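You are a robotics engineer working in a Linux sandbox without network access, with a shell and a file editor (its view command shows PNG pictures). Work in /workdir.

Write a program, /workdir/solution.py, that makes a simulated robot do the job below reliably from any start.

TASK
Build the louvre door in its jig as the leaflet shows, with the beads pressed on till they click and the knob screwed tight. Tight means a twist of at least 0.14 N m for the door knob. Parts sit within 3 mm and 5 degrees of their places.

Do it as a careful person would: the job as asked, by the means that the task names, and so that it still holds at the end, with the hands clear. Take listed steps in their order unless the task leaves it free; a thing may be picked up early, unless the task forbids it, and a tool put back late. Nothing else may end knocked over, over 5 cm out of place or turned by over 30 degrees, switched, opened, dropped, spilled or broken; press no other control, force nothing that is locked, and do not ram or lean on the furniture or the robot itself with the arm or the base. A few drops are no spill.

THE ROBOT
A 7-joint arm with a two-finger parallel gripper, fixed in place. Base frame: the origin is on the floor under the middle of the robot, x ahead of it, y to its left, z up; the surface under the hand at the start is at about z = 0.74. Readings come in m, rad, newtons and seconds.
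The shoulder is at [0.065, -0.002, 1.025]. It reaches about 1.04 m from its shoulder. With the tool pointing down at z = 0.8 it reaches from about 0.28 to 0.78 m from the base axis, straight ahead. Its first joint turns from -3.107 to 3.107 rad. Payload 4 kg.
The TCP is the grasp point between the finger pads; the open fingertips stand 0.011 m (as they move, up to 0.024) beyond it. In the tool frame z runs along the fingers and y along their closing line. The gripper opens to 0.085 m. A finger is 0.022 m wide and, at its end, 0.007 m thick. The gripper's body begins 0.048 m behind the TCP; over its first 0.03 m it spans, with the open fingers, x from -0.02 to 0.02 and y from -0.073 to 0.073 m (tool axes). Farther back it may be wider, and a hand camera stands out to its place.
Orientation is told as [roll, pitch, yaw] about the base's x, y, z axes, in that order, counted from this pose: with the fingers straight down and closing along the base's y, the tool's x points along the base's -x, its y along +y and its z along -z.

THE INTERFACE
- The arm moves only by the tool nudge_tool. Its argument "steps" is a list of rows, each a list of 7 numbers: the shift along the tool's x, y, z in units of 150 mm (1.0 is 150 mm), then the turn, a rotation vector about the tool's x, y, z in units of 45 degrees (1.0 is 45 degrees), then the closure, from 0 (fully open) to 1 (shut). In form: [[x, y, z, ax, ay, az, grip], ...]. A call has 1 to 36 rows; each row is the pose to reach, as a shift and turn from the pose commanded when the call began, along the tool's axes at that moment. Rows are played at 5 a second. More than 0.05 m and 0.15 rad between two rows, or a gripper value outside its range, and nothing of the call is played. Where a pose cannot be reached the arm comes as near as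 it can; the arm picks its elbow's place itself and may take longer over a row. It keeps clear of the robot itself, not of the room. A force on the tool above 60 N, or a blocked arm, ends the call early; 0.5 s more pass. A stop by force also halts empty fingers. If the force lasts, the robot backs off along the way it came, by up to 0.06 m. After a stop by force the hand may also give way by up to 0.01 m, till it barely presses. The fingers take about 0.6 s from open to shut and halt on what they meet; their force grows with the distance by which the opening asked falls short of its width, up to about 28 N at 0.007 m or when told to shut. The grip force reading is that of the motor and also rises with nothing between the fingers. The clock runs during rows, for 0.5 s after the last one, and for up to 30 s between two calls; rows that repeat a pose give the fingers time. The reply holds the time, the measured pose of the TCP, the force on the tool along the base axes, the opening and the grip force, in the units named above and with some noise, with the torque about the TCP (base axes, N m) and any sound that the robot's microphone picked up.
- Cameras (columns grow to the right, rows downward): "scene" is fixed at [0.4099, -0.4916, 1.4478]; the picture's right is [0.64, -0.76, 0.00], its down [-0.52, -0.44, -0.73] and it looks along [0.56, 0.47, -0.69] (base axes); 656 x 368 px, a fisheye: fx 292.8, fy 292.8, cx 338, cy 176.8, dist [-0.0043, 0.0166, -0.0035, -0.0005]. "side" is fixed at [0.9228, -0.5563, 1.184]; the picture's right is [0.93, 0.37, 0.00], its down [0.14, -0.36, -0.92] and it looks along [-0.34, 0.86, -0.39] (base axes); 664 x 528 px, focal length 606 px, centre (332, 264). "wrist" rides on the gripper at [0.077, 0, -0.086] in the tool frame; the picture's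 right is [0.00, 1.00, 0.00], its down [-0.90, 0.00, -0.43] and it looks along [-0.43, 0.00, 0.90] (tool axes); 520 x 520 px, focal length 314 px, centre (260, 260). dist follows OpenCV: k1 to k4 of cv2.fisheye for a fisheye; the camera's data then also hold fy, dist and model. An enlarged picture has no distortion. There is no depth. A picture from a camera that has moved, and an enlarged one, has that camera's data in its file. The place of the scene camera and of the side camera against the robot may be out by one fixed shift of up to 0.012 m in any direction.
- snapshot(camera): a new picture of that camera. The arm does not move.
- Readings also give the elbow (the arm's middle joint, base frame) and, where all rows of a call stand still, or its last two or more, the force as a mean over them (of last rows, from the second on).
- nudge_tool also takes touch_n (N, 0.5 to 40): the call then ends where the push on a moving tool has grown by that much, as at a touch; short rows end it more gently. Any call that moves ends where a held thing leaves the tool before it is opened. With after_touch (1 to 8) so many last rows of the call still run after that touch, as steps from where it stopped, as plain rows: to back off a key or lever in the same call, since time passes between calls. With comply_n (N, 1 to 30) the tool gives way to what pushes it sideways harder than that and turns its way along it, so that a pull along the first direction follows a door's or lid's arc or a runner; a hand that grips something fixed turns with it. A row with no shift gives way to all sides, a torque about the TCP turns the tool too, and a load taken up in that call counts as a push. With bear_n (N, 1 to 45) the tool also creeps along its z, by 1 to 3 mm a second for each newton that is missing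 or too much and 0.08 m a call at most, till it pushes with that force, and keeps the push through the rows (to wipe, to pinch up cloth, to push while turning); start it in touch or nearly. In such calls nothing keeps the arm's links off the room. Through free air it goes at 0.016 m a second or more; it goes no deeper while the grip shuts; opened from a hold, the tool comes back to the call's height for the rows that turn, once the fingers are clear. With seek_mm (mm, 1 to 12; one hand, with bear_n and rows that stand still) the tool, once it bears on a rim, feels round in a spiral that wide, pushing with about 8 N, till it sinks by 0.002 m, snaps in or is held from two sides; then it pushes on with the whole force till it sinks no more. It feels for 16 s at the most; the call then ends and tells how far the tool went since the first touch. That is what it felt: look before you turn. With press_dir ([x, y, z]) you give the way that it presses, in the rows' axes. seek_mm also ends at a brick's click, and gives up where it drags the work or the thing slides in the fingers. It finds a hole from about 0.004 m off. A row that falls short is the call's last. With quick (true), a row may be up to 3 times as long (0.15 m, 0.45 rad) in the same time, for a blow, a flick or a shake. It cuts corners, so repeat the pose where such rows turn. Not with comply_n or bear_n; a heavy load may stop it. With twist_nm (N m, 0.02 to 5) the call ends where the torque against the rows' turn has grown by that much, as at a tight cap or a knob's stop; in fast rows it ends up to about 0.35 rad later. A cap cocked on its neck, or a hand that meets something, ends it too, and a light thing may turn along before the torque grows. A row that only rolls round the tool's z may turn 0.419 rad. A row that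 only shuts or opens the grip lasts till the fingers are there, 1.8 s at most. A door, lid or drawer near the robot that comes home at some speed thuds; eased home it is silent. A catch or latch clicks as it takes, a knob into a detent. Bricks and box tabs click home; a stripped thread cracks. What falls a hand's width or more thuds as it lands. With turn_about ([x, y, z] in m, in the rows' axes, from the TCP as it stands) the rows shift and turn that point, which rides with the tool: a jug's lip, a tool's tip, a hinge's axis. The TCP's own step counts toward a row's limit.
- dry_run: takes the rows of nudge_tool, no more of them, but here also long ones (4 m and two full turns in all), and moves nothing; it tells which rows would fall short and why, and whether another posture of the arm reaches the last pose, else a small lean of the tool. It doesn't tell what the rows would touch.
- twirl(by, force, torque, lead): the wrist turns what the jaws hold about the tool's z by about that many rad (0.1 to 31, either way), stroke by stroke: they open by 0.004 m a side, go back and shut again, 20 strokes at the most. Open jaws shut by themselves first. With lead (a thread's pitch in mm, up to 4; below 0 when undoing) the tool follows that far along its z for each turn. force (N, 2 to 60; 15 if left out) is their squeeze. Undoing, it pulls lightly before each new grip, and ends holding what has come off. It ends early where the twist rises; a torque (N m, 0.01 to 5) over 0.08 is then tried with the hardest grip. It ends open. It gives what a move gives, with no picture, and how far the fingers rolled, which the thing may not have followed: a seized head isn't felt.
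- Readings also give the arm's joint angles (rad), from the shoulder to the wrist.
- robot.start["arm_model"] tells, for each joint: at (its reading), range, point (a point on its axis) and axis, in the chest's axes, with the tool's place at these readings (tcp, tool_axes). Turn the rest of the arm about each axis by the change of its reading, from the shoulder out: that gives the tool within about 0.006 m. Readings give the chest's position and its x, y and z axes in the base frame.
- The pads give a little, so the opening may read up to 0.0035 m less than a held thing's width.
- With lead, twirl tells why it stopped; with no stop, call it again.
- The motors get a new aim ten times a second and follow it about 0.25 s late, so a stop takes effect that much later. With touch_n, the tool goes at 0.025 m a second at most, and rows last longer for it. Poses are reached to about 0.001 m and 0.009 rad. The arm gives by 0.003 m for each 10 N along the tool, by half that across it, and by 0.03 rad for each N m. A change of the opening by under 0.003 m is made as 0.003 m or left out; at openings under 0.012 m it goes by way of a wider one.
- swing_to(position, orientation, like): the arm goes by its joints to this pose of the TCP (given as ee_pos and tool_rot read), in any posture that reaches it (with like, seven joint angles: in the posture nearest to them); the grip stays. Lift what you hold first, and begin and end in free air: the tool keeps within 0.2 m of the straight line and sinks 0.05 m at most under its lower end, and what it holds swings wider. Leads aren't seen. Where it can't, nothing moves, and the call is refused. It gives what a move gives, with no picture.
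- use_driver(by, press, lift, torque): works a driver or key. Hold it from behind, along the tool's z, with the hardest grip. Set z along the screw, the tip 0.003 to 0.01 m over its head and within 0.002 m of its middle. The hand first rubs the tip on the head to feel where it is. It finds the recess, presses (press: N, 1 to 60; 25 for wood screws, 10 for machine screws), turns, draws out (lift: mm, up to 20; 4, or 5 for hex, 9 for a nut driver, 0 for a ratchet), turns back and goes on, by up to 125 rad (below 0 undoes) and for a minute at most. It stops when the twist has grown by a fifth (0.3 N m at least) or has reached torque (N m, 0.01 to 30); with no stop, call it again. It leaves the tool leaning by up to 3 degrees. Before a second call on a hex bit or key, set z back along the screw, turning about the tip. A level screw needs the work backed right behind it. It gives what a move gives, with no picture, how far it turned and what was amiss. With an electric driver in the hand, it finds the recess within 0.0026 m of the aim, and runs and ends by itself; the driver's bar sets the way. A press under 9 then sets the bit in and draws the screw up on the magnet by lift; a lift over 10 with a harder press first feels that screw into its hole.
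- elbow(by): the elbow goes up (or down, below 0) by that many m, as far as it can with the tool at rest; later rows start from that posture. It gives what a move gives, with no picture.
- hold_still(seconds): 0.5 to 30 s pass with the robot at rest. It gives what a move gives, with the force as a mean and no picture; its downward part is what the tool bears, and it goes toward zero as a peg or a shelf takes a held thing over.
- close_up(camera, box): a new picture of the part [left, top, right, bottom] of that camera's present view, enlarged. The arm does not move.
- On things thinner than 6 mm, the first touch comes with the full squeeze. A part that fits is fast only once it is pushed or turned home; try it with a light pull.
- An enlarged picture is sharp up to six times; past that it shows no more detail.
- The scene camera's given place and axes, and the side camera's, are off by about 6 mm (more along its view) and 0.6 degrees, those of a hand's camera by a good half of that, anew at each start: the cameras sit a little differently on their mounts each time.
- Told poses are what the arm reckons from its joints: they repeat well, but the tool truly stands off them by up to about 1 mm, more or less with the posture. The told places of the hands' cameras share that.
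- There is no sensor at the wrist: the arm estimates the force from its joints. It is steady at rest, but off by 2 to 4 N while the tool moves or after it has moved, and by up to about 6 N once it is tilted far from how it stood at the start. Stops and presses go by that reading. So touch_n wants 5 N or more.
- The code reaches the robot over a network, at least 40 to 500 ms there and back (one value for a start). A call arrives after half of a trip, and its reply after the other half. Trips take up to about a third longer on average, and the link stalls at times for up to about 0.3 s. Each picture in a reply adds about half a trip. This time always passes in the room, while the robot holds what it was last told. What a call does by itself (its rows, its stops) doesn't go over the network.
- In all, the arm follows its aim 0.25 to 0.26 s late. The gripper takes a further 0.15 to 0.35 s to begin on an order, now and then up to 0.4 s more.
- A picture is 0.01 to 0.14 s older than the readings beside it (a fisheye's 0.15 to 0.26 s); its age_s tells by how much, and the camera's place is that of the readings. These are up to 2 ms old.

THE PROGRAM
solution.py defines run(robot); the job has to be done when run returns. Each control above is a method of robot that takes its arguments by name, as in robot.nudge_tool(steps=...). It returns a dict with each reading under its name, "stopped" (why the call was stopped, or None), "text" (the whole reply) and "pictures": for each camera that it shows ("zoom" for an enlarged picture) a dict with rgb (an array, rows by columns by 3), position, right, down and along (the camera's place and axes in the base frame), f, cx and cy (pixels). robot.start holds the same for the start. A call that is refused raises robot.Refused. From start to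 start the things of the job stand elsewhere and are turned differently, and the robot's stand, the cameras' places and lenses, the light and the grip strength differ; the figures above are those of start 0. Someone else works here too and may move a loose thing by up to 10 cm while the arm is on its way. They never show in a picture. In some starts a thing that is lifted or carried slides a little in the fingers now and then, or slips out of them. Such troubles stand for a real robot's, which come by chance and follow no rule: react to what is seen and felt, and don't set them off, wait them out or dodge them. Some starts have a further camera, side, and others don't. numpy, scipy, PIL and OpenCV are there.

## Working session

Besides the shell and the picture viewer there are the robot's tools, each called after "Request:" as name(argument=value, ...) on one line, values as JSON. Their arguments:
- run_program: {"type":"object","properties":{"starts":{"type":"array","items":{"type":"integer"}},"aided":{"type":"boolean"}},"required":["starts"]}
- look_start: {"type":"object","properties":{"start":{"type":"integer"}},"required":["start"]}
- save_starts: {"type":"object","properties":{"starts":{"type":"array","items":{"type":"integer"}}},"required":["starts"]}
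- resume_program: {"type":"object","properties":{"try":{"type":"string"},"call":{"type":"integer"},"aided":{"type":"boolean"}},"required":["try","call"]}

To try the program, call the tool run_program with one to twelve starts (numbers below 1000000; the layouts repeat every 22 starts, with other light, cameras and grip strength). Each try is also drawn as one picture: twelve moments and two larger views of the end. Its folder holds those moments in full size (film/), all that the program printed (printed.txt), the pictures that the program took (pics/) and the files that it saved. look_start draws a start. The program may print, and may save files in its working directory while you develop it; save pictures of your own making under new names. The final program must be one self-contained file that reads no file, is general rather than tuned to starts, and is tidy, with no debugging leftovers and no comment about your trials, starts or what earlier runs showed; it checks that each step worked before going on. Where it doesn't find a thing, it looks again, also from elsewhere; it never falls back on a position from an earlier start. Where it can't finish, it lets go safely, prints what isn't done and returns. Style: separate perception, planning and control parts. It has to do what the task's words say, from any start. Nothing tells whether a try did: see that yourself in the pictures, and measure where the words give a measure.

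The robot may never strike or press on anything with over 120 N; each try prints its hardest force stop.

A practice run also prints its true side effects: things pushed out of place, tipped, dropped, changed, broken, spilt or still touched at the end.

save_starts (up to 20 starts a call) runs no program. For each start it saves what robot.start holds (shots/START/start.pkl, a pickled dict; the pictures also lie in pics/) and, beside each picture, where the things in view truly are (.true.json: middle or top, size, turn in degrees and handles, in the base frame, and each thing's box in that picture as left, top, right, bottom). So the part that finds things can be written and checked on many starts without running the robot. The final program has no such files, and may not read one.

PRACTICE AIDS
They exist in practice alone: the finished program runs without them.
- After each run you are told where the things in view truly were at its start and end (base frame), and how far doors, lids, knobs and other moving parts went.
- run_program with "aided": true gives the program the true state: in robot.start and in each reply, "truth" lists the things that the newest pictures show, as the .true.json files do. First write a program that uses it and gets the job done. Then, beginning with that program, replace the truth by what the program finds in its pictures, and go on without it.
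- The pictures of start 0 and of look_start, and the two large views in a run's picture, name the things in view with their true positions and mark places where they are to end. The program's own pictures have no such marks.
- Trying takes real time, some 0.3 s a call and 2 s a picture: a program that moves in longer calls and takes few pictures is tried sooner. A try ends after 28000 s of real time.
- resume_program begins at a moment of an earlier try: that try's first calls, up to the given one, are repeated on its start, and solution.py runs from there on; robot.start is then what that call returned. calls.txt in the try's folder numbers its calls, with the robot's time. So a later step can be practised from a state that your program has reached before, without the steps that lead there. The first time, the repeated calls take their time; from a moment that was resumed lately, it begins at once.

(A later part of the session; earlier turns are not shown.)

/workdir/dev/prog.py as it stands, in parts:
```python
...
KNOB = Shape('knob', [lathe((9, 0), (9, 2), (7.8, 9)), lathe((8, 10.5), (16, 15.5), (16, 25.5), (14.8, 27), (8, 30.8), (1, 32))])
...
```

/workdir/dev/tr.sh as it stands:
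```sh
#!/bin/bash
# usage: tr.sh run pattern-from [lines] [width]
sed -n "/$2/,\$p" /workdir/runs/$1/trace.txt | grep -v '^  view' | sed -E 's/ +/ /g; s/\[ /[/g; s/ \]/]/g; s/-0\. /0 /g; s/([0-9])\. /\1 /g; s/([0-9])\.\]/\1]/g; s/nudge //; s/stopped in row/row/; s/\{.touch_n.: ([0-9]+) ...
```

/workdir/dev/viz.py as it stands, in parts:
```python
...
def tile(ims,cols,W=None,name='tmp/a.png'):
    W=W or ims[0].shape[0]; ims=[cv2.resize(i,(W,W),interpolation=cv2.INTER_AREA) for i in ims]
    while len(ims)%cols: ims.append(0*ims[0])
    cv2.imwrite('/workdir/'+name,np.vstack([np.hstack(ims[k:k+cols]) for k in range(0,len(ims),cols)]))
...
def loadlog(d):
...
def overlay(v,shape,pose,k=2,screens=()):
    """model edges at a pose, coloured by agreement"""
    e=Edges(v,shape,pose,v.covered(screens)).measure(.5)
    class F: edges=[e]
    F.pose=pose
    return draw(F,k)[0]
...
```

Request:
run_program(starts=[14,11], aided=true)

```text
start 14: the program ran to its end; ended at 1351 s after 596 calls; force stops 0; side effects: none; picture: runs/023_start14/film.png
truly, at the start (base frame, m): knob stile middle [0.481, 0.206, 0.761], turned -1.0 degrees; plain stile middle [0.483, 0.275, 0.755], turned -2.0 degrees; door rail middle [0.786, -0.309, 0.755], turned -10.0 degrees; door rail middle [0.77, 0.446, 0.755], turned -79.0 degrees; walnut peg middle [0.587, 0.378, 0.767], turned 180.0 degrees; walnut peg middle [0.587, 0.342, 0.767], turned 180.0 degrees; walnut peg middle [0.623, 0.378, 0.767], turned 180.0 degrees; walnut peg middle [0.623, 0.342, 0.767], turned 180.0 degrees; louvre slat middle [0.39, -0.291, 0.77], turned -90.0 degrees; louvre slat middle [0.39, -0.317, 0.77], turned -90.0 degrees; louvre slat middle [0.39, -0.343, 0.77], turned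 -90.0 degrees; louvre slat middle [0.39, -0.369, 0.77], turned -90.0 degrees; louvre slat middle [0.39, -0.395, 0.77], turned -90.0 degrees; louvre slat middle [0.39, -0.421, 0.77], turned -90.0 degrees; louvre slat middle [0.39, -0.447, 0.77], turned -90.0 degrees; louvre slat middle [0.39, -0.473, 0.77], turned -90.0 degrees
truly, at the end (base frame, m): knob stile middle [0.397, -0.05, 0.773], turned -90.0 degrees; plain stile middle [0.573, -0.05, 0.767], turned -90.0 degrees; door rail middle [0.485, 0.097, 0.767], turned 90.0 degrees; door rail middle [0.485, -0.197, 0.767], turned -90.0 degrees; walnut peg middle [0.397, -0.197, 0.773], turned 105.0 degrees; walnut peg middle [0.397, 0.097, 0.773], turned 135.0 degrees; walnut peg middle [0.573, -0.197, 0.773], turned 135.0 degrees; walnut peg middle [0.573, 0.097, 0.773], turned 135.0 degrees; louvre slat middle [0.485, 0.056, 0.768], turned -90.0 degrees; louvre slat middle [0.486, 0.03, 0.768], turned -90.0 degrees; louvre slat middle [0.485, 0.004, 0.768], turned -90.0 degrees; louvre slat middle [0.485, -0.022, 0.768], turned -90.0 degrees; louvre slat middle [0.485, -0.048, 0.768], turned -90.0 degrees; louvre slat middle [0.485, -0.074, 0.768], turned -90.0 degrees; louvre slat middle [0.485, -0.1, 0.768], turned -90.0 degrees; louvre slat middle [0.485, -0.126, 0.768], turned -90.0 degrees
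knob: the knob has slipped out of the fingers
knob: the knob is not to be seen
knob: no knob is to be found
knob: no knob is to be found
knob: no knob is to be found
knob: no knob is to be found
knob: no knob is to be found
Not done: knob

start 11: the program ran to its end; ended at 1552 s after 581 calls; force stops 0; side effects: none; picture: runs/023_start11/film.png
truly, at the start (base frame, m): knob stile middle [0.328, 0.39, 0.761], turned 50.0 degrees; plain stile middle [0.306, 0.494, 0.755], turned 40.0 degrees; door rail middle [0.962, 0.032, 0.755], turned -135.0 degrees; door rail middle [0.143, 0.498, 0.755], turned -62.0 degrees; walnut peg middle [0.289, 0.612, 0.767], turned -135.0 degrees; walnut peg middle [0.315, 0.586, 0.767], turned -135.0 degrees; walnut peg middle [0.315, 0.637, 0.767], turned -135.0 degrees; walnut peg middle [0.34, 0.612, 0.767], turned -135.0 degrees; louvre slat middle [0.623, -0.001, 0.77], turned -45.0 degrees; louvre slat middle [0.641, -0.019, 0.77], turned -45.0 degrees; louvre slat middle [0.66, -0.037, 0.77], turned -45.0 degrees; louvre slat middle [0.678, -0.056, 0.77], turned -45.0 degrees; louvre slat middle [0.697, -0.074, 0.77], turned -45.0 degrees; louvre slat middle [0.715, -0.092, 0.77], turned -45.0 degrees; louvre slat middle [0.733, -0.111, 0.77], turned -45.0 degrees; louvre slat middle [0.752, -0.129, 0.77], turned -45.0 degrees
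truly, at the end (base frame, m): knob stile middle [0.457, 0.175, 0.773], turned -45.0 degrees; plain stile middle [0.582, 0.3, 0.767], turned -45.0 degrees; door rail middle [0.624, 0.133, 0.767], turned -45.0 degrees; door rail middle [0.415, 0.341, 0.767], turned -45.0 degrees; walnut peg middle [0.478, 0.403, 0.773], turned 180.0 degrees; walnut peg middle [0.353, 0.279, 0.773], turned -138.0 degrees; walnut peg middle [0.686, 0.195, 0.773], turned 134.0 degrees; walnut peg middle [0.561, 0.071, 0.773], turned -180.0 degrees; louvre slat middle [0.444, 0.312, 0.768], turned -45.0 degrees; louvre slat middle [0.463, 0.294, 0.768], turned -45.0 degrees; louvre slat middle [0.481, 0.276, 0.768], turned -45.0 degrees; louvre slat middle [0.499, 0.257, 0.768], turned -45.0 degrees; louvre slat middle [0.518, 0.239, 0.768], turned -45.0 degrees; louvre slat middle [0.536, 0.22, 0.768], turned -45.0 degrees; louvre slat middle [0.554, 0.202, 0.768], turned -45.0 degrees; louvre slat middle [0.573, 0.184, 0.768], turned -45.0 degrees
knob: the knob has slipped out of the fingers
knob: the knob is not to be seen
knob: no knob is to be found
knob: no knob is to be found
knob: no knob is to be found
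knob: no knob is to be found
knob: no knob is to be found
Not done: knob
```

```bash
cd /workdir; dev/tr.sh 023_start14 '== 19' 22 260; dev/tr.sh 023_start14 '== 9 ' 20 170;  dev/tr.sh 023_start11 '== 17 ' 66 170 | grep -v 'sup=0.[0-5]'; grep -h -E 'press height|push short' runs/023_start14/trace.txt | tr '\n' ' '
```

```text
== 19 knob
 #433 n=15 F=[0.2 0.7 -0.3] gap=0.0 | err=[-0.1 0.6 0.4 0 -0.2 0.2]
 fit94 knob v[93] d=[-3.14 -1.85 -0.01 0 0 1.88] sup=0.92/0.00 n=94
 fit95 knob v[93] d=[-7.13 -1.82 -0.01 0 0 4.42] sup=0.92/0.00 n=94
 fit96 knob v[93] d=[-3.12 -5.82 -0.01 0 0 4.66] sup=0.92/0.00 n=94
 fit97 knob v[93] d=[0.86 -1.85 -0.01 0 0 1.11] sup=0.93/0.00 n=94
 fit98 knob v[93] d=[-3.13 2.17 -0.01 0 0 -1.02] sup=0.91/0.00 n=94
 take knob at [189 216 -11 0 0 97] (0, 15, 20, 315, 0, 0, 0) w=31.8
 #436 n=4 F=[0.4 1.2 -0.1] gap=51.7 | err=[-0.1 0.4 0 0 -0.1 0.2]
 #437 n=7 F=[-0.4 -0.2 0.8] gap=51.7 | err=[0.1 0.1 0.4 -0.1 0.2 0.1]
 fit99 knob v[94, 95] d=[-0.09 0.26 -0.14 -0.01 -0.01 0] sup=0.95/0.00 n=190
 #440 n=12 T9 F=[-0.5 0.8 0.7] gap=51.7 | err=[-0.5 0.3 0 -0.1 0.2 0.1]
 #441 n=4 F=[-0.2 1.5 1.6] gap=31.6 | err=[0.3 -0.2 -0.6 0.3 0 0.1]
 #442 n=5 F=[-0.6 1.3 -0.7] gap=31.6 | err=[0.1 0.4 -0.8 0.3 0 -0] part=[189 216 19.4]
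 #443 n=14 F=[0 0.3 1] gap=31.6 | err=[-0.5 -0.2 -0.2 -0.1 -0.1 -0] part=[-1.1 -101.7 65.2]
 fit100 knob v[96, 97] d=[0.3 -0.85 -0.08 -1.93 -3.01 -0.02] sup=0.97/0.00 n=124
 #446 n=22 T7 F=[-2.1 0.3 2.9] gap=31.6 row 14: TOUCH' | err=[-1.1 -0.2 -18.3 0.3 0.1 -0] part=[-1.6 -101 43.3]
 #447 n=13 {'bear_n': 12, 'press_dir': [0.060836524184966316, -0.013506574058367733, 0.9980563560151792]} F=[-3.5 0.5 11] gap=31.6 | err=[0.8 -0.3 0.3 0.2 0.1 -0] part=[-1.4 -100.3 42.9]
 #448 n=13 {'bear_n': 12, 'press_dir': [0.059964006479444595, -0.009981839033427217, 0.9981506303241228], 'seek_mm': 4} F=[-3.7 -0.3 10.1] gap=31.6 row 13: it sank and bears again, or is held from two sides; the commanded pose is now the measured one the tool 
 #449 twirl n=0 {'by': 31, 'force': 25, 'torque': 0.2, 'lead': 1.0} F=[-0.2 -0.1 0.7] gap=47.2 fingers rolled: 16.755 / strokes: 6
 #450 twirl n=0 {'by': 31, 'force': 25, 'torque': 0.2, 'lead': 1.0} F=[1.2 -0.8 2.2] gap=47.2 fingers rolled: 12.566 / strokes: 5
 #451 twirl n=0 {'by': 31, 'force': 25, 'torque': 0.2, 'lead': 1.0} F=[-0.8 -0.4 1.9] gap=0.0 the grip shut on nothing fingers rolled: 8.29 / strokes: 4
== 9 slat 2
 take slat at [267 -94 4 0 0 89] (0, 21, 7, 0, 0, 0, 0) w=6.0
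 #222 n=4 F=[0.5 1.5 1.5] gap=12.7 | err=[-0.1 0 0.3 0.1 0 0.2]
 #223 n=13 F=[1.6 -0.5 2.2] gap=12.7 | err=[0.5 0.1 0.4 -0.1 -0.1 -0.2]
 fit54 slat v[56] d=[-1.5 0.15 0.04 0 0 0.62] sup=0.87/0.00 n=84
 #225 n=11 T9 F=[-0.5 -0.1 2.3] gap=12.7 | err=[-0.2 -0.4 -0.1 -0.1 -0.1 -0]
 #226 n=4 F=[-0.5 -0.1 2.5] gap=6.0 | err=[-0.2 -0.3 -0.2 -0.1 -0.1 -0]
 #227 n=6 F=[-0.4 -0.3 1.1] gap=6.0 | err=[0.2 -0.4 0 -0.1 -0.1 -0] part=[266.9 -95.3 43.8]
 #228 n=9 F=[-0.2 0 0.9] gap=6.0 | err=[0.3 -0.2 -0.4 0 0.2 0] part=[146.8 0.5 48.4]
 #229 n=12 T8 F=[-0.1 -1.3 1.8] gap=6.0 row 9: TOUCH' | err=[0.6 0 -12.9 0 0 -0.1] part=[147 0.6 30.9]
 #230 n=2 F=[0.7 0.1 1.1] gap=6.0 | err=[0 -0.3 0 0 0 0] part=[146.7 0 45]
 #231 n=12 F=[0.7 1.3 1.2] gap=6.0 | err=[0.1 0 0.3 0.1 0.2 0] part=[-52.5 -15.7 45.4]
 fit55 slat v[57] d=[1.05 -0.34 0.01 0 0 -0.08] sup=0.95/0.00 n=59
 #233 n=27 T14 F=[-0.3 -0.9 2.6] gap=6.0 | err=[-0.5 -0.1 -0.2 0.1 -0.1 0] part=[-71 0.7 27.1]
 #234 n=7 T10 F=[1.9 -0.7 1.4] gap=6.0 | err=[0.2 0.1 -0.1 0.1 0 0.1] part=[-81.5 0.2 16.2]
 #235 n=4 F=[2 -0.7 1.5] gap=12.0 | err=[0.2 0.1 -0.2 0.1 0 0.1]
 #236 n=7 F=[1.7 0.8 1] gap=12.0 | err=[0.2 0.3 -0.4 0.1 0 0.1]
 fit56 slat v[58] d=[0.43 -0.78 0.09 0 -0.01 0.01] sup=0.91/0.00 n=80
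 #238 n=4 F=[1.7 0.9 0.9] gap=0.0 | err=[0 0.2 -0.3 0.1 0 0.1]
 #239 n=6 F=[0.6 0.6 1.8] gap=0.0 | err=[0.6 0 -0.2 -0.2 0 0.1]
== 17 far bead
 #377 n=12 F=[-0.7 2.5 -1.2] gap=0.0 | err=[-0.7 -0.2 -0.9 -0.1 0.2 -0.2]
 #378 n=3 F=[-1.1 1.9 -1.2] gap=0.0 | err=[0.2 0.1 0.1 0.4 0.3 0.3]
 #380 n=11 F=[-1.6 2.5 -1.1] gap=0.0 | err=[0.6 0.7 0.2 0.4 0 -0]
 #382 n=8 F=[-1.1 0.3 0.2] gap=0.0 | err=[-0.2 -0.5 -0.2 0.1 -0.1 0.1]
 fit78 bead v[80, 81] d=[-0.43 -0.23 -0.03 0.01 0 -0.08] sup=0.91/0.00 n=261
 fit80 bead v[80, 81] d=[-0.92 1.1 0.03 0.03 0 -0.05] sup=0.67/0.00 n=252
 fit81 bead v[80, 81] d=[-0.47 -2.22 0.01 -0.02 0 -0.07] sup=0.72/0.00 n=257
 take bead at [345 20 0 0 0 -180] (28, 1.5, 16, 180, 0, 0, 0) w=24.0
 #384 n=4 F=[-1 0 0.6] gap=40.0 | err=[0 -0.2 -0.1 0.1 -0.1 0.1]
 #385 n=19 F=[-0.8 1 -1.2] gap=40.0 | err=[0 -0.1 -0.1 0.1 0.1 0.2]
 fit82 bead v[82] d=[-0.66 0.05 -0.18 0 0 0.03] sup=0.92/0.00 n=154
 #387 n=12 T9 F=[-1.9 0 -1.1] gap=40.0 | err=[0.1 -0.5 0.1 0.1 0.1 0.3]
 #388 n=4 F=[-1.9 0.3 -1.2] gap=24.1 | err=[0.2 -0.6 -0.3 0.1 0.1 0.3]
 #389 n=5 F=[-2.6 0.3 -0.5] gap=24.1 | err=[0.1 -0.8 0 0.1 0.1 0.3] part=[345.5 20.8 30.2]
 #390 n=14 F=[0.2 1.3 -0.8] gap=24.1 | err=[0.3 -0.6 -0.3 0.1 0.1 0.2] part=[0.3 103 62.3]
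 fit83 bead v[83] d=[-0.15 -0.02 -0.64 0 0.54 0.09] sup=0.98/0.00 n=150
 fit84 plain stile v[83] d=[-0.04 0.32 0 0 0 0.05] sup=0.81/0.90 n=93
 #392 n=3 F=[-0.5 1.3 -0.9] gap=24.1 | err=[0.3 -0.3 -0.1 0 -0.1 0.1] part=[0.2 79 60]
 #393 n=27 T10 F=[-0.8 -0.5 -0.5] gap=24.1 row 26: TOUCH' | err=[0.4 -0.5 -8.8 0 0.3 -0] part=[0.6 79.3 30.9]
 #394 n=4 F=[-1.3 0.2 -0.9] gap=36.1 | err=[-0.9 -0.5 -0.1 0 0.3 -0]
 #395 n=7 F=[-2 0 -0.8] gap=36.1 | err=[-0.3 -0.6 -0.2 -0.2 0 -0]
 fit85 bead v[84] d=[-0.16 -0.27 0.77 0 -0.06 -0.02] sup=0.94/0.00 n=154
 #397 n=4 F=[-2 0.2 -1.3] gap=0.0 | err=[-0.3 -0.3 0.2 -0.1 0 -0]
 #398 n=3 F=[-1.4 2.3 -0.3] gap=0.0 | err=[-0.1 0.4 1 0.2 -0.2 -0]
 #399 n=14 {'touch_n': 7.0} F=[-3 1.1 0.2] gap=0.0 row 11: TOUCH' | err=[0 0 -13.1 0.1 -0.2 -0]
 #400 n=13 {'bear_n': 30, 'press_dir': [-8.970715319686971e-18, -1.464246573303399e-16, 0.9999999999999992]} F=[-12.3 -3.7 26] gap=0.0 heard: snap | err=[-0.2 0 1.3 0.4 -
 #401 n=5 F=[-0.7 -0.1 -0.3] gap=0.0 | err=[-0.4 -0.3 19.8 -0.3 -0.1 -0]
 #402 n=6 F=[-1.8 1.7 -0.4] gap=0.0 | err=[0.1 0.2 -0.5 0 0.2 -0]
 press height -0.22
== 18 near bead
 #403 n=14 F=[-2.4 1.6 -1.6] gap=0.0 | err=[0.4 -0.2 -0.3 -0.1 0 0.1]
 #405 n=14 F=[-1.3 1.7 -2.2] gap=0.0 | err=[0.1 0.2 -0.7 -0.3 0.1 -0.1]
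 #407 n=18 F=[-0.9 1.1 -1.6] gap=0.0 | err=[0.3 0.3 -0.1 0 0 0.1]
 fit88 bead v[86, 87] d=[1.57 -0.41 -0.01 0 0 0.3] sup=0.63/0.00 n=212
 fit89 bead v[86, 87] d=[0.92 0.25 -0.01 -0.01 0 0.38] sup=0.96/0.00 n=213
 take bead at [274 178 -5 -29 -27 83] (-28, 3, 16, 0, -10, -8, 0) w=24.1
 #409 n=4 F=[-0.8 1 -1.6] gap=40.0 | err=[0.3 0.2 -0.1 0 0 0]
 #410 n=7 F=[-0.1 1.2 -2] gap=40.0 | err=[0.1 -0.3 -0.2 -0.3 -0.1 0]
 fit90 bead v[88] d=[0.48 0.54 -0.59 -0.01 0 -0.04] sup=0.95/0.00 n=149
 #412 n=12 T9 F=[-0.7 0.2 -1.9] gap=40.0 | err=[-0.3 0.3 -0.2 -0.3 -0.1 0]
 #413 n=4 F=[-1 0.8 -1.1] gap=24.9 | err=[0.3 0 -0.8 -0.1 0.2 0]
 #414 n=5 F=[-0.1 1.4 -0.9] gap=25.2 | err=[-0.1 0 -0.2 -0.1 0.1 0] part=[273.6 178.7 24.5]
 #415 n=18 F=[-2.1 0.4 -2.6] gap=25.2 | err=[-0.1 0 -0.9 -0.1 -0.1 0.2] part=[345.4 45.7 33.8]
 #416 n=22 T6 F=[-2.5 0.8 -0.2] gap=25.2 row 12: TOUCH' | err=[6.5 3.9 -32.7 0 0.1 0.1] part=[346.5 46.6 6.6]
 #417 n=4 F=[-2.3 0.7 -0.3] gap=43.7 | err=[-0.1 0.2 -0.1 0 0.1 0.1]
 #418 n=7 F=[-0.8 1.6 -0.2] gap=43.7 | err=[0.5 0.5 0.6 0 0.1 0.1]
 #419 n=12 F=[-1.2 0.8 -1] gap=43.7 | err=[-0.2 0.2 -0.4 -0.1 0.3 -0.1]
 #421 n=11 F=[-0.3 0.1 -0.5] gap=43.7 | err=[-0.2 0.1 0.3 0 -0.3 -0.1]
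 #423 n=8 F=[-1.9 -0.2 -0.7] gap=43.7 | err=[0.2 0.1 -0.1 0 0.1 -0.2]
 fit91 bead v[90, 91] d=[0.13 -0.26 -0.04 0 0 0.2] sup=0.86/0.00 n=261
 fit92 bead v[90, 91] d=[-1.66 -1.96 -0.01 0 0 0.17] sup=0.60/0.00 n=255
 fit93 bead v[90, 91] d=[0.54 1.05 0.02 0.02 0 0.29] sup=0.65/0.00 n=252
 fit94 bead v[90, 91] d=[-0.29 -2.12 0.02 -0.02 0 0.17] sup=0.73/0.00 n=257
 take bead at [346 48 0 0 0 180] (28, 1.5, 16, 180, 0, 0, 0) w=24.0
 #425 n=4 F=[-1.8 -0.5 -0.5] gap=39.5 | err=[0.1 0.2 0.2 0.1 0.1 -0.2]
 #426 n=19 F=[-1.5 1.2 -0.3] gap=39.5 | err=[-0.3 -0.4 0.2 0.1 0.1 0]
 fit95 bead v[92] d=[0.07 0.22 -0.11 0 -0.01 0.05] sup=0.97/0.00 n=154
 #428 n=12 T9 F=[-2.6 0.3 0.5] gap=39.5 | err=[-0.4 -0.2 0.1 0.1 0.1 -0.1]
 #429 n=4 F=[-2.7 0.4 0.4] gap=24.1 | err=[-0.3 -0.2 -0.3 0.1 0.1 -0.1]
 #430 n=5 F=[-0.5 1.2 -0.5] gap=24.1 | err=[0.1 0.5 0 0.1 0.1 -0.1] part=[345.7 46.9 30.2]
 #431 n=14 F=[-1.6 0.6 0] gap=24.1 | err=[0.3 0 -0.6 0 -0.1 0.3] part=[0.3 -102.7 62.5]
 fit96 bead v[93] d=[0.24 -0.08 -2.68 -0.01 -0.68 0.06] sup=0.93/0.00 n=147
  press height -0.02   press height -0.13   press height -0.10   press height -0.18   push short -0.38   push short 0.00   push short 0.04   push short -0.36   push short -0.30   push short -0.30   push short -0.95   push short -0.25   push short -0.48   press height 0.56   press height 0.57 
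```

```bash
cd /workdir && grep -E '#448' runs/023_start14/trace.txt | cut -c150-700; dev/tr.sh 023_start11 '== 19' 22 420 | tail -13; python3 - <<'E'
import sys; sys.path.insert(0,'dev')
from viz import *
ims=[]
for d in ('023_start14','023_start11'):
    V,X=loadlog(d); f=[f for f in X['fits'] if f[2]=='knob' and len(f[1])==2][-1]
    ims.append(overlay(V[f[1][1]],KNOB,f[4],2)); ims.append(overlay(V[f[1][1]],KNOB,f[3],2)); ims.append(V[f[1][1]+1].rgb[...,::-1].copy())
tile(ims,3,520)
E
```

```text
=31.6 stopped in row 13: it sank and bears again, or is held from two sides; the commanded pose is now the measured one the tool went since the first touch: [-0.0004, -0.0019, -0.0064] | err=[-0.1  1.9  6.4  0.1  0.3  0.1] part=[   0.5 -100.6   36.5]
 #442 n=14 F=[-0.8 1.1 -1] gap=42.0 | err=[-0.5 -0.3 -0.5 0 -0.2 -0]
 fit104 knob v[97, 98] d=[-0.11 0.18 -0.05 -0.02 0.01 0] sup=0.97/0.00 n=192
 #445 n=13 T9 F=[-3.2 -0.2 0.9] gap=42.0 | err=[0.1 -0.6 0 0 -0.2 -0]
 #446 n=4 F=[-2.8 -0.5 1.3] gap=31.6 | err=[0.1 -0.6 -0.3 0.1 -0.1 -0]
 #447 n=5 F=[-0.9 -0.1 -3.5] gap=31.6 | err=[0 -0.7 -0.1 0.1 -0.2 -0] part=[203.5 -39.2 18.4]
 #448 n=21 F=[-0.3 1.4 -1.2] gap=31.6 | err=[0.2 0.2 -0.3 0.1 -0.2 0.3] part=[-0.3 -101.2 65.3]
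 fit105 knob v[99, 100] d=[0.01 -1.27 0.58 -2.83 -0.15 -0] sup=0.95/0.00 n=126
 #451 n=22 T7 F=[-0.5 -0.3 -0.4] gap=31.6 row 17: TOUCH' | err=[-0.5 0.5 -12.3 0.2 0.2 -0.2] part=[-0.1 -101 37.3]
 #452 twirl n=0 {'by': 31, 'force': 25, 'torque': 0.2, 'lead': 1.0} F=[-1 1.2 0.5] gap=47.6 fingers rolled: 16.755 / strokes: 6
 #453 twirl n=0 {'by': 31, 'force': 25, 'torque': 0.2, 'lead': 1.0} F=[-0.8 1.4 -0.9] gap=47.6 fingers rolled: 12.566 / strokes: 5
 #454 twirl n=0 {'by': 31, 'force': 25, 'torque': 0.2, 'lead': 1.0} F=[-0.4 1.4 -1.9] gap=0.0 the grip shut on nothing fingers rolled: 7.854 / strokes: 4
!! knob: the knob has slipped out of the fingers
 #455 n=19 F=[0 1.2 -0.1] gap=0.0 | err=[0 0.4 0.5 0.1 0.1 0.2]
```

View /workdir/tmp/a.png

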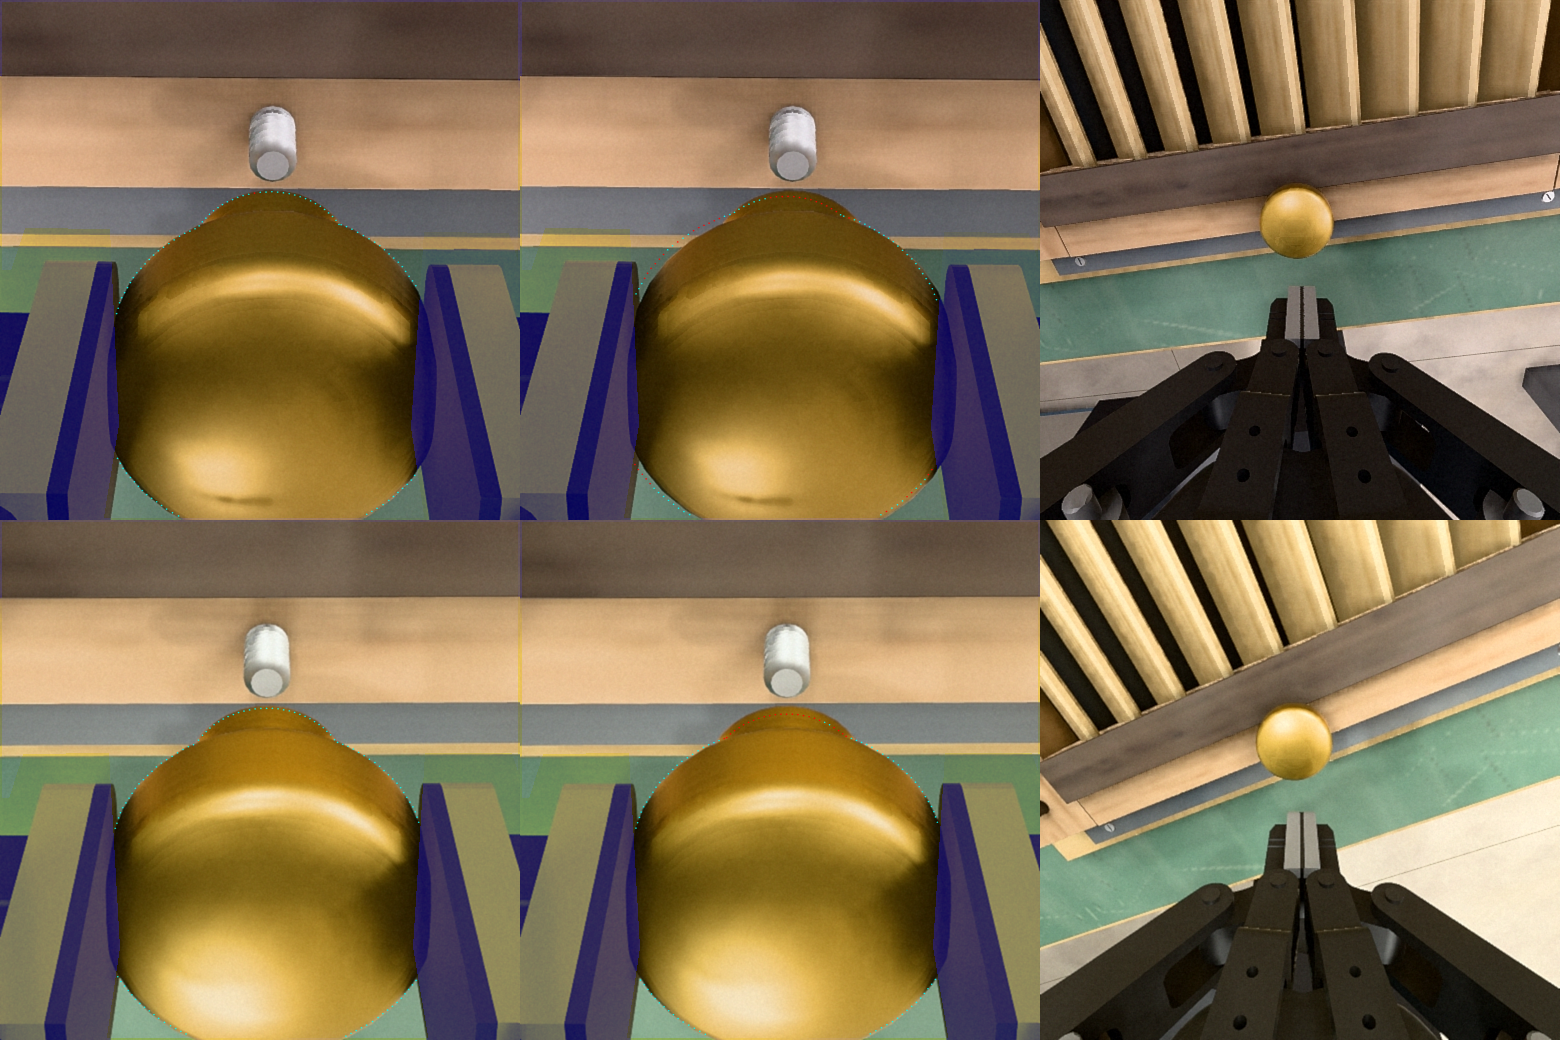

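```bash
cd /workdir; wc -l dev/src/*; cat dev/src/00_head.py dev/src/10_kit.py
```

```text
  146 dev/src/00_head.py
   84 dev/src/10_kit.py
  230 dev/src/20_perception.py
  180 dev/src/22_fit.py
   62 dev/src/24_scene.py
  124 dev/src/30_planning.py
  134 dev/src/32_grips.py
  142 dev/src/40_control.py
  136 dev/src/50_lookout.py
  136 dev/src/52_handler.py
  222 dev/src/54_builder.py
 1596 total
"""Builds the louvre door in its jig: stiles, rails, pegs, slats, beads and knob.

Lengths are in millimetres, angles in degrees, forces in newtons and poses are 4 x 4 matrices.
Each part has its x along its length and its z up, and is gripped across its y.
The jig's x runs to the robot's right, its y away from the robot, and z = 0 is the top of its board.

Sections: geometry, the kit, perception, planning, control, the job.
"""
import functools
import itertools
import re

import cv2
import numpy as np
from scipy.ndimage import gaussian_filter1d
from scipy.optimize import least_squares
from scipy.spatial import ConvexHull, cKDTree
from scipy.spatial.transform import Rotation


class Setback(Exception):
    """A step has not worked out."""


class Dropped(Setback):
    """The part has left the hand, at about this position."""

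    def __init__(self, name, position):
        super().__init__(f'the {name} has slipped out of the fingers')
        self.position = position


# ======================================================================================
# Geometry
# ======================================================================================

def frame(position=(0, 0, 0), axes=np.eye(3)):
    pose = np.eye(4)
    pose[:3, :3], pose[:3, 3] = axes, position
    return pose


def shift(x=0.0, y=0.0, z=0.0):
    return frame((x, y, z))


def turn(x=0.0, y=0.0, z=0.0):
    """The rotation with this rotation vector."""
    return frame(axes=Rotation.from_rotvec([x, y, z], degrees=True).as_matrix())


def offset(six):
    return shift(*six[:3]) @ turn(*six[3:])


def difference(start, end):
    """The six numbers for which start @ offset(six) is end."""
    step = inv(start) @ end
    return np.r_[step[:3, 3], Rotation.from_matrix(step[:3, :3]).as_rotvec(degrees=True)]


def inv(pose):
    return frame(-pose[:3, :3].T @ pose[:3, 3], pose[:3, :3].T)


def apply(pose, points):
    return np.asarray(points, float) @ pose[:3, :3].T + pose[:3, 3]


def norm(vectors):
    return np.linalg.norm(vectors, axis=-1)


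def heading(vector):
    return np.degrees(np.arctan2(vector[1], vector[0]))


def wrap(angle, period=360):
    return (angle + period / 2) % period - period / 2


def sin(angle):
    return np.sin(np.radians(angle))


def ramp(values, zero, one):
    return np.clip((values - zero) / (one - zero), 0, 1)


def grid(*axes):
    return np.array(list(itertools.product(*axes)), float)


def span(low, high, step):
    return np.linspace(low, high, int(np.ceil(abs(high - low) / step)) + 1)


def box(x, y, z):
    """Corners of a box; each argument is a (low, high) pair or a half size."""
    return grid(*[(-side, side) if np.isscalar(side) else side for side in (x, y, z)])


def lathe(*profile, centre=(0, 0)):
    """Corners of a round body about z with this profile of (radius, z) pairs."""
    angles = np.radians(np.arange(0, 360, 12))
    return np.array([(centre[0] + r * np.cos(a), centre[1] + r * np.sin(a), z) for r, z in profile for a in angles])


class Shape:
    """A rigid body made of convex solids, with the round spots and notch edges on its top."""

    def __init__(self, name, solids, spots=(), notches=(), extras=()):
        self.name = name
        self.solids = list(solids)      # these give the outline in a picture
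        self.spots = list(spots)        # (centre, radius, +1 if bright or -1 if dark)
        self.notches = list(notches)    # (start, end, direction of the darker side)
        self.pieces = (*solids, *extras)
        self.planes = [np.unique(ConvexHull(piece).equations.round(5), axis=0) for piece in self.pieces]
        corners = np.vstack(self.pieces)
        self.low, self.high = corners.min(0), corners.max(0)
        self.width = self.high[1] - self.low[1]

    def distance(self, points):
        """A lower bound of each point's distance from the body; negative inside."""
        return np.min([(points @ p[:, :3].T + p[:, 3]).max(1) for p in self.planes], axis=0)

    def skin(self, step=15):
        """Points on the boxes round the body's solids."""
        points = []
        for solid in self.pieces:
            inside = grid(*[span(a, b, step) for a, b in zip(solid.min(0), solid.max(0))])
            points.append(inside[((inside == solid.min(0)) | (inside == solid.max(0))).any(1)])
        return np.vstack(points)


class Thing:
    """A shape at a pose in the base frame."""

    def __init__(self, shape, pose):
        self.shape, self.pose = shape, pose
        self.astray = False             # it is no longer known how it lies
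        self.tries = 0                  # how often it has been chosen

    @property
    def position(self):
        return self.pose[:3, 3]
# ======================================================================================
# The kit and the hand
# ======================================================================================

TABLE_Z = 740.0
BOARD = 12.0                            # thickness of the jig's board
STILE_Y, RAIL_X = 88.0, 147.0           # middles of the stiles and rails in the jig
SLOT_X = 10.2 + 26.0 * np.arange(-4, 5)  # middles of the slots' mouths along a stile
PIN_X, PIN_Y = 90.0, 9.5                # a bead's pins on a stile, y towards the slots
STUD_Y = -13.0
BEAD_ROLL = 36.0                        # how a bead leans that lies on its pins and on one edge
SLOT_DEPTH = 33.6                       # from a slot's mouth to its bottom, at 45 degrees


def stile_shape(name, side):
    """A stile with its slots towards `side` (+1 or -1 along y); z = 0 is its underside."""
    spots = [((x, 0, 15), 4.25, -1) for x in (-RAIL_X, RAIL_X)]
    spots += [((x, side * PIN_Y, 30), 2.75, -1) for x in (-PIN_X, PIN_X)]
    notches = []
    for x in SLOT_X:
        notches.append(((x - 5.45, side * 15, 30), (x - 5.45, side * 21, 30), (1, 0, 0)))
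        notches.append(((x - 4.5, side * 14, 30), (x + 2, side * 14, 30), (0, side, 0)))
    stud = [lathe((3, 30), (3, 42), centre=(0, STUD_Y))] if side > 0 else []
    return Shape(name, [box(168, 22, (0, 15)), box(126, 22, (0, 30))], spots, notches, stud)


KNOB_STILE = stile_shape('knob stile', 1)
PLAIN_STILE = stile_shape('plain stile', -1)
STILES = (KNOB_STILE, PLAIN_STILE)
RAIL = Shape('rail', [box(110, 21, (15, 30)), box(66, 21, (0, 30))],
             spots=[((x, 0, 30), 4.25, -1) for x in (-STILE_Y, STILE_Y)])
PEG = Shape('peg', [lathe((3, 0), (4, 1.5), (4, 40.5), (3, 42))])
SLAT = Shape('slat', [np.vstack([box(73.5, 3, (1.5, 28.5)), box(73.5, 1.5, (0, 30))])])
BEAD = Shape('bead', [box(125, 12, (0, 8))], extras=[lathe((2.5, -7), (2.5, 0), centre=(x, 0)) for x in (-PIN_X, PIN_X)])
KNOB = Shape('knob', [lathe((9, 0), (9, 2), (7.8, 9)), lathe((8, 10.5), (16, 15.5), (16, 25.5), (14.8, 27), (8, 30.8), (1, 32))])

JIG = Shape('jig', [box(195, 136.5, (-BOARD, 0))], extras=[box(116, 65.6, (0, 3))],
            spots=[((sx * x, sy * y, 10.1), 3.0, 1)
                   for x, y in ((138.4, 120.4), (178.4, 80.4)) for sx in (-1, 1) for sy in (-1, 1)])
FENCES = Shape('fences', [box(157, (110.4, 129), (0, 10)), box(157, (-129, -110.4), (0, 10)),
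                          box((168.4, 187), 99, (0, 10)), box((-187, -168.4), 99, (0, 10))])
RACK = Shape('slat rack', [box(62, 122, (0, 24))])
BLOCK = Shape('peg block', [box(32, 32, (0, 18))])
REST = Shape('bead rest', [box(65, 41, (0, 5)), box((55, 65), 41, (0, 12)), box((-65, -55), 41, (0, 12))])
LEAFLET = Shape('leaflet', [np.vstack([box(212, (0, 190), (0, 4)), box(212, (142, 152), (270, 278))])])
PEG_HOLES = grid((-18, 18), (-18, 18))
RACK_Y = 26.0 * np.arange(-4, 5)
CONTENTS = {RACK: (SLAT, [shift(0, y, 15) for y in RACK_Y]), BLOCK: (PEG, [shift(x, y, 6) for x, y in PEG_HOLES])}

CAMERA_MOUNT = shift(76.7, 0, -86) @ turn(y=-25.5) @ turn(z=90)
FULL_GAP = 85.0


def slot_side(stile):
    return 1 if stile is KNOB_STILE else -1


def fingertip(gap):
    """How far the fingertips stand beyond the TCP at this opening."""
    return 24.2 - 57 * (1 - np.sqrt(1 - ((gap / 2 - 5.5) / 57) ** 2))


def finger_solids(gap):
    """Pads, their backing, the links and the palm, in the tool frame."""
    half, tip = gap / 2, fingertip(gap)
    finger = [box(12, (half, half + 8.5), (tip - 38, tip + 1)),
              box(10, (half + 2, half + 15), (tip - 38, tip - 4)),
              np.vstack([box(18, (half + 1.5, half + 15), (tip - 50, tip - 38)), box(18, (8, 21), (-82, -74))]),
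              np.vstack([box(10, (half + 8, half + 35), (tip - 56, tip - 40)), box(10, (50, 75), (-90, -73))])]
    return finger + [solid * (1, -1, 1) for solid in finger] + [box(20, 28, (-80, -50.5))]


def hand_points(gap):
    """Points on the outside of the hand, its camera and the wrist, in the tool frame."""
    half, tip = gap / 2, fingertip(gap)
    pad = grid((-11, -5.5, 0, 5.5, 11), (half, half + 7.5), (tip, tip - 6, tip - 12, tip - 24))
    backing = grid((-9, 0, 9), [half + 14], (tip - 5, tip - 12, tip - 24))
    links = grid((-19, 0, 19), (half + 8, half + 16), [tip - 37])
    elbows = np.vstack([grid((-9, 9), [half + 34], (tip - 41, tip - 52)), grid((-9, 9), [74], (-74, -90))])
    finger = np.vstack([pad, backing, links, elbows])
    boxes = [box(20, 20, (-75, -48)), box((-66, -38), 19, (-110, -64)), box((62, 104), 22, (-110, -72)),
             box((45, 95), 46, (-170, -125))]
    wrist = lathe(*[(47, z) for z in (-90, -130, -170, -220, -270, -320)])[::3]
    return np.vstack([finger, finger * (1, -1, 1), *boxes, wrist])
```

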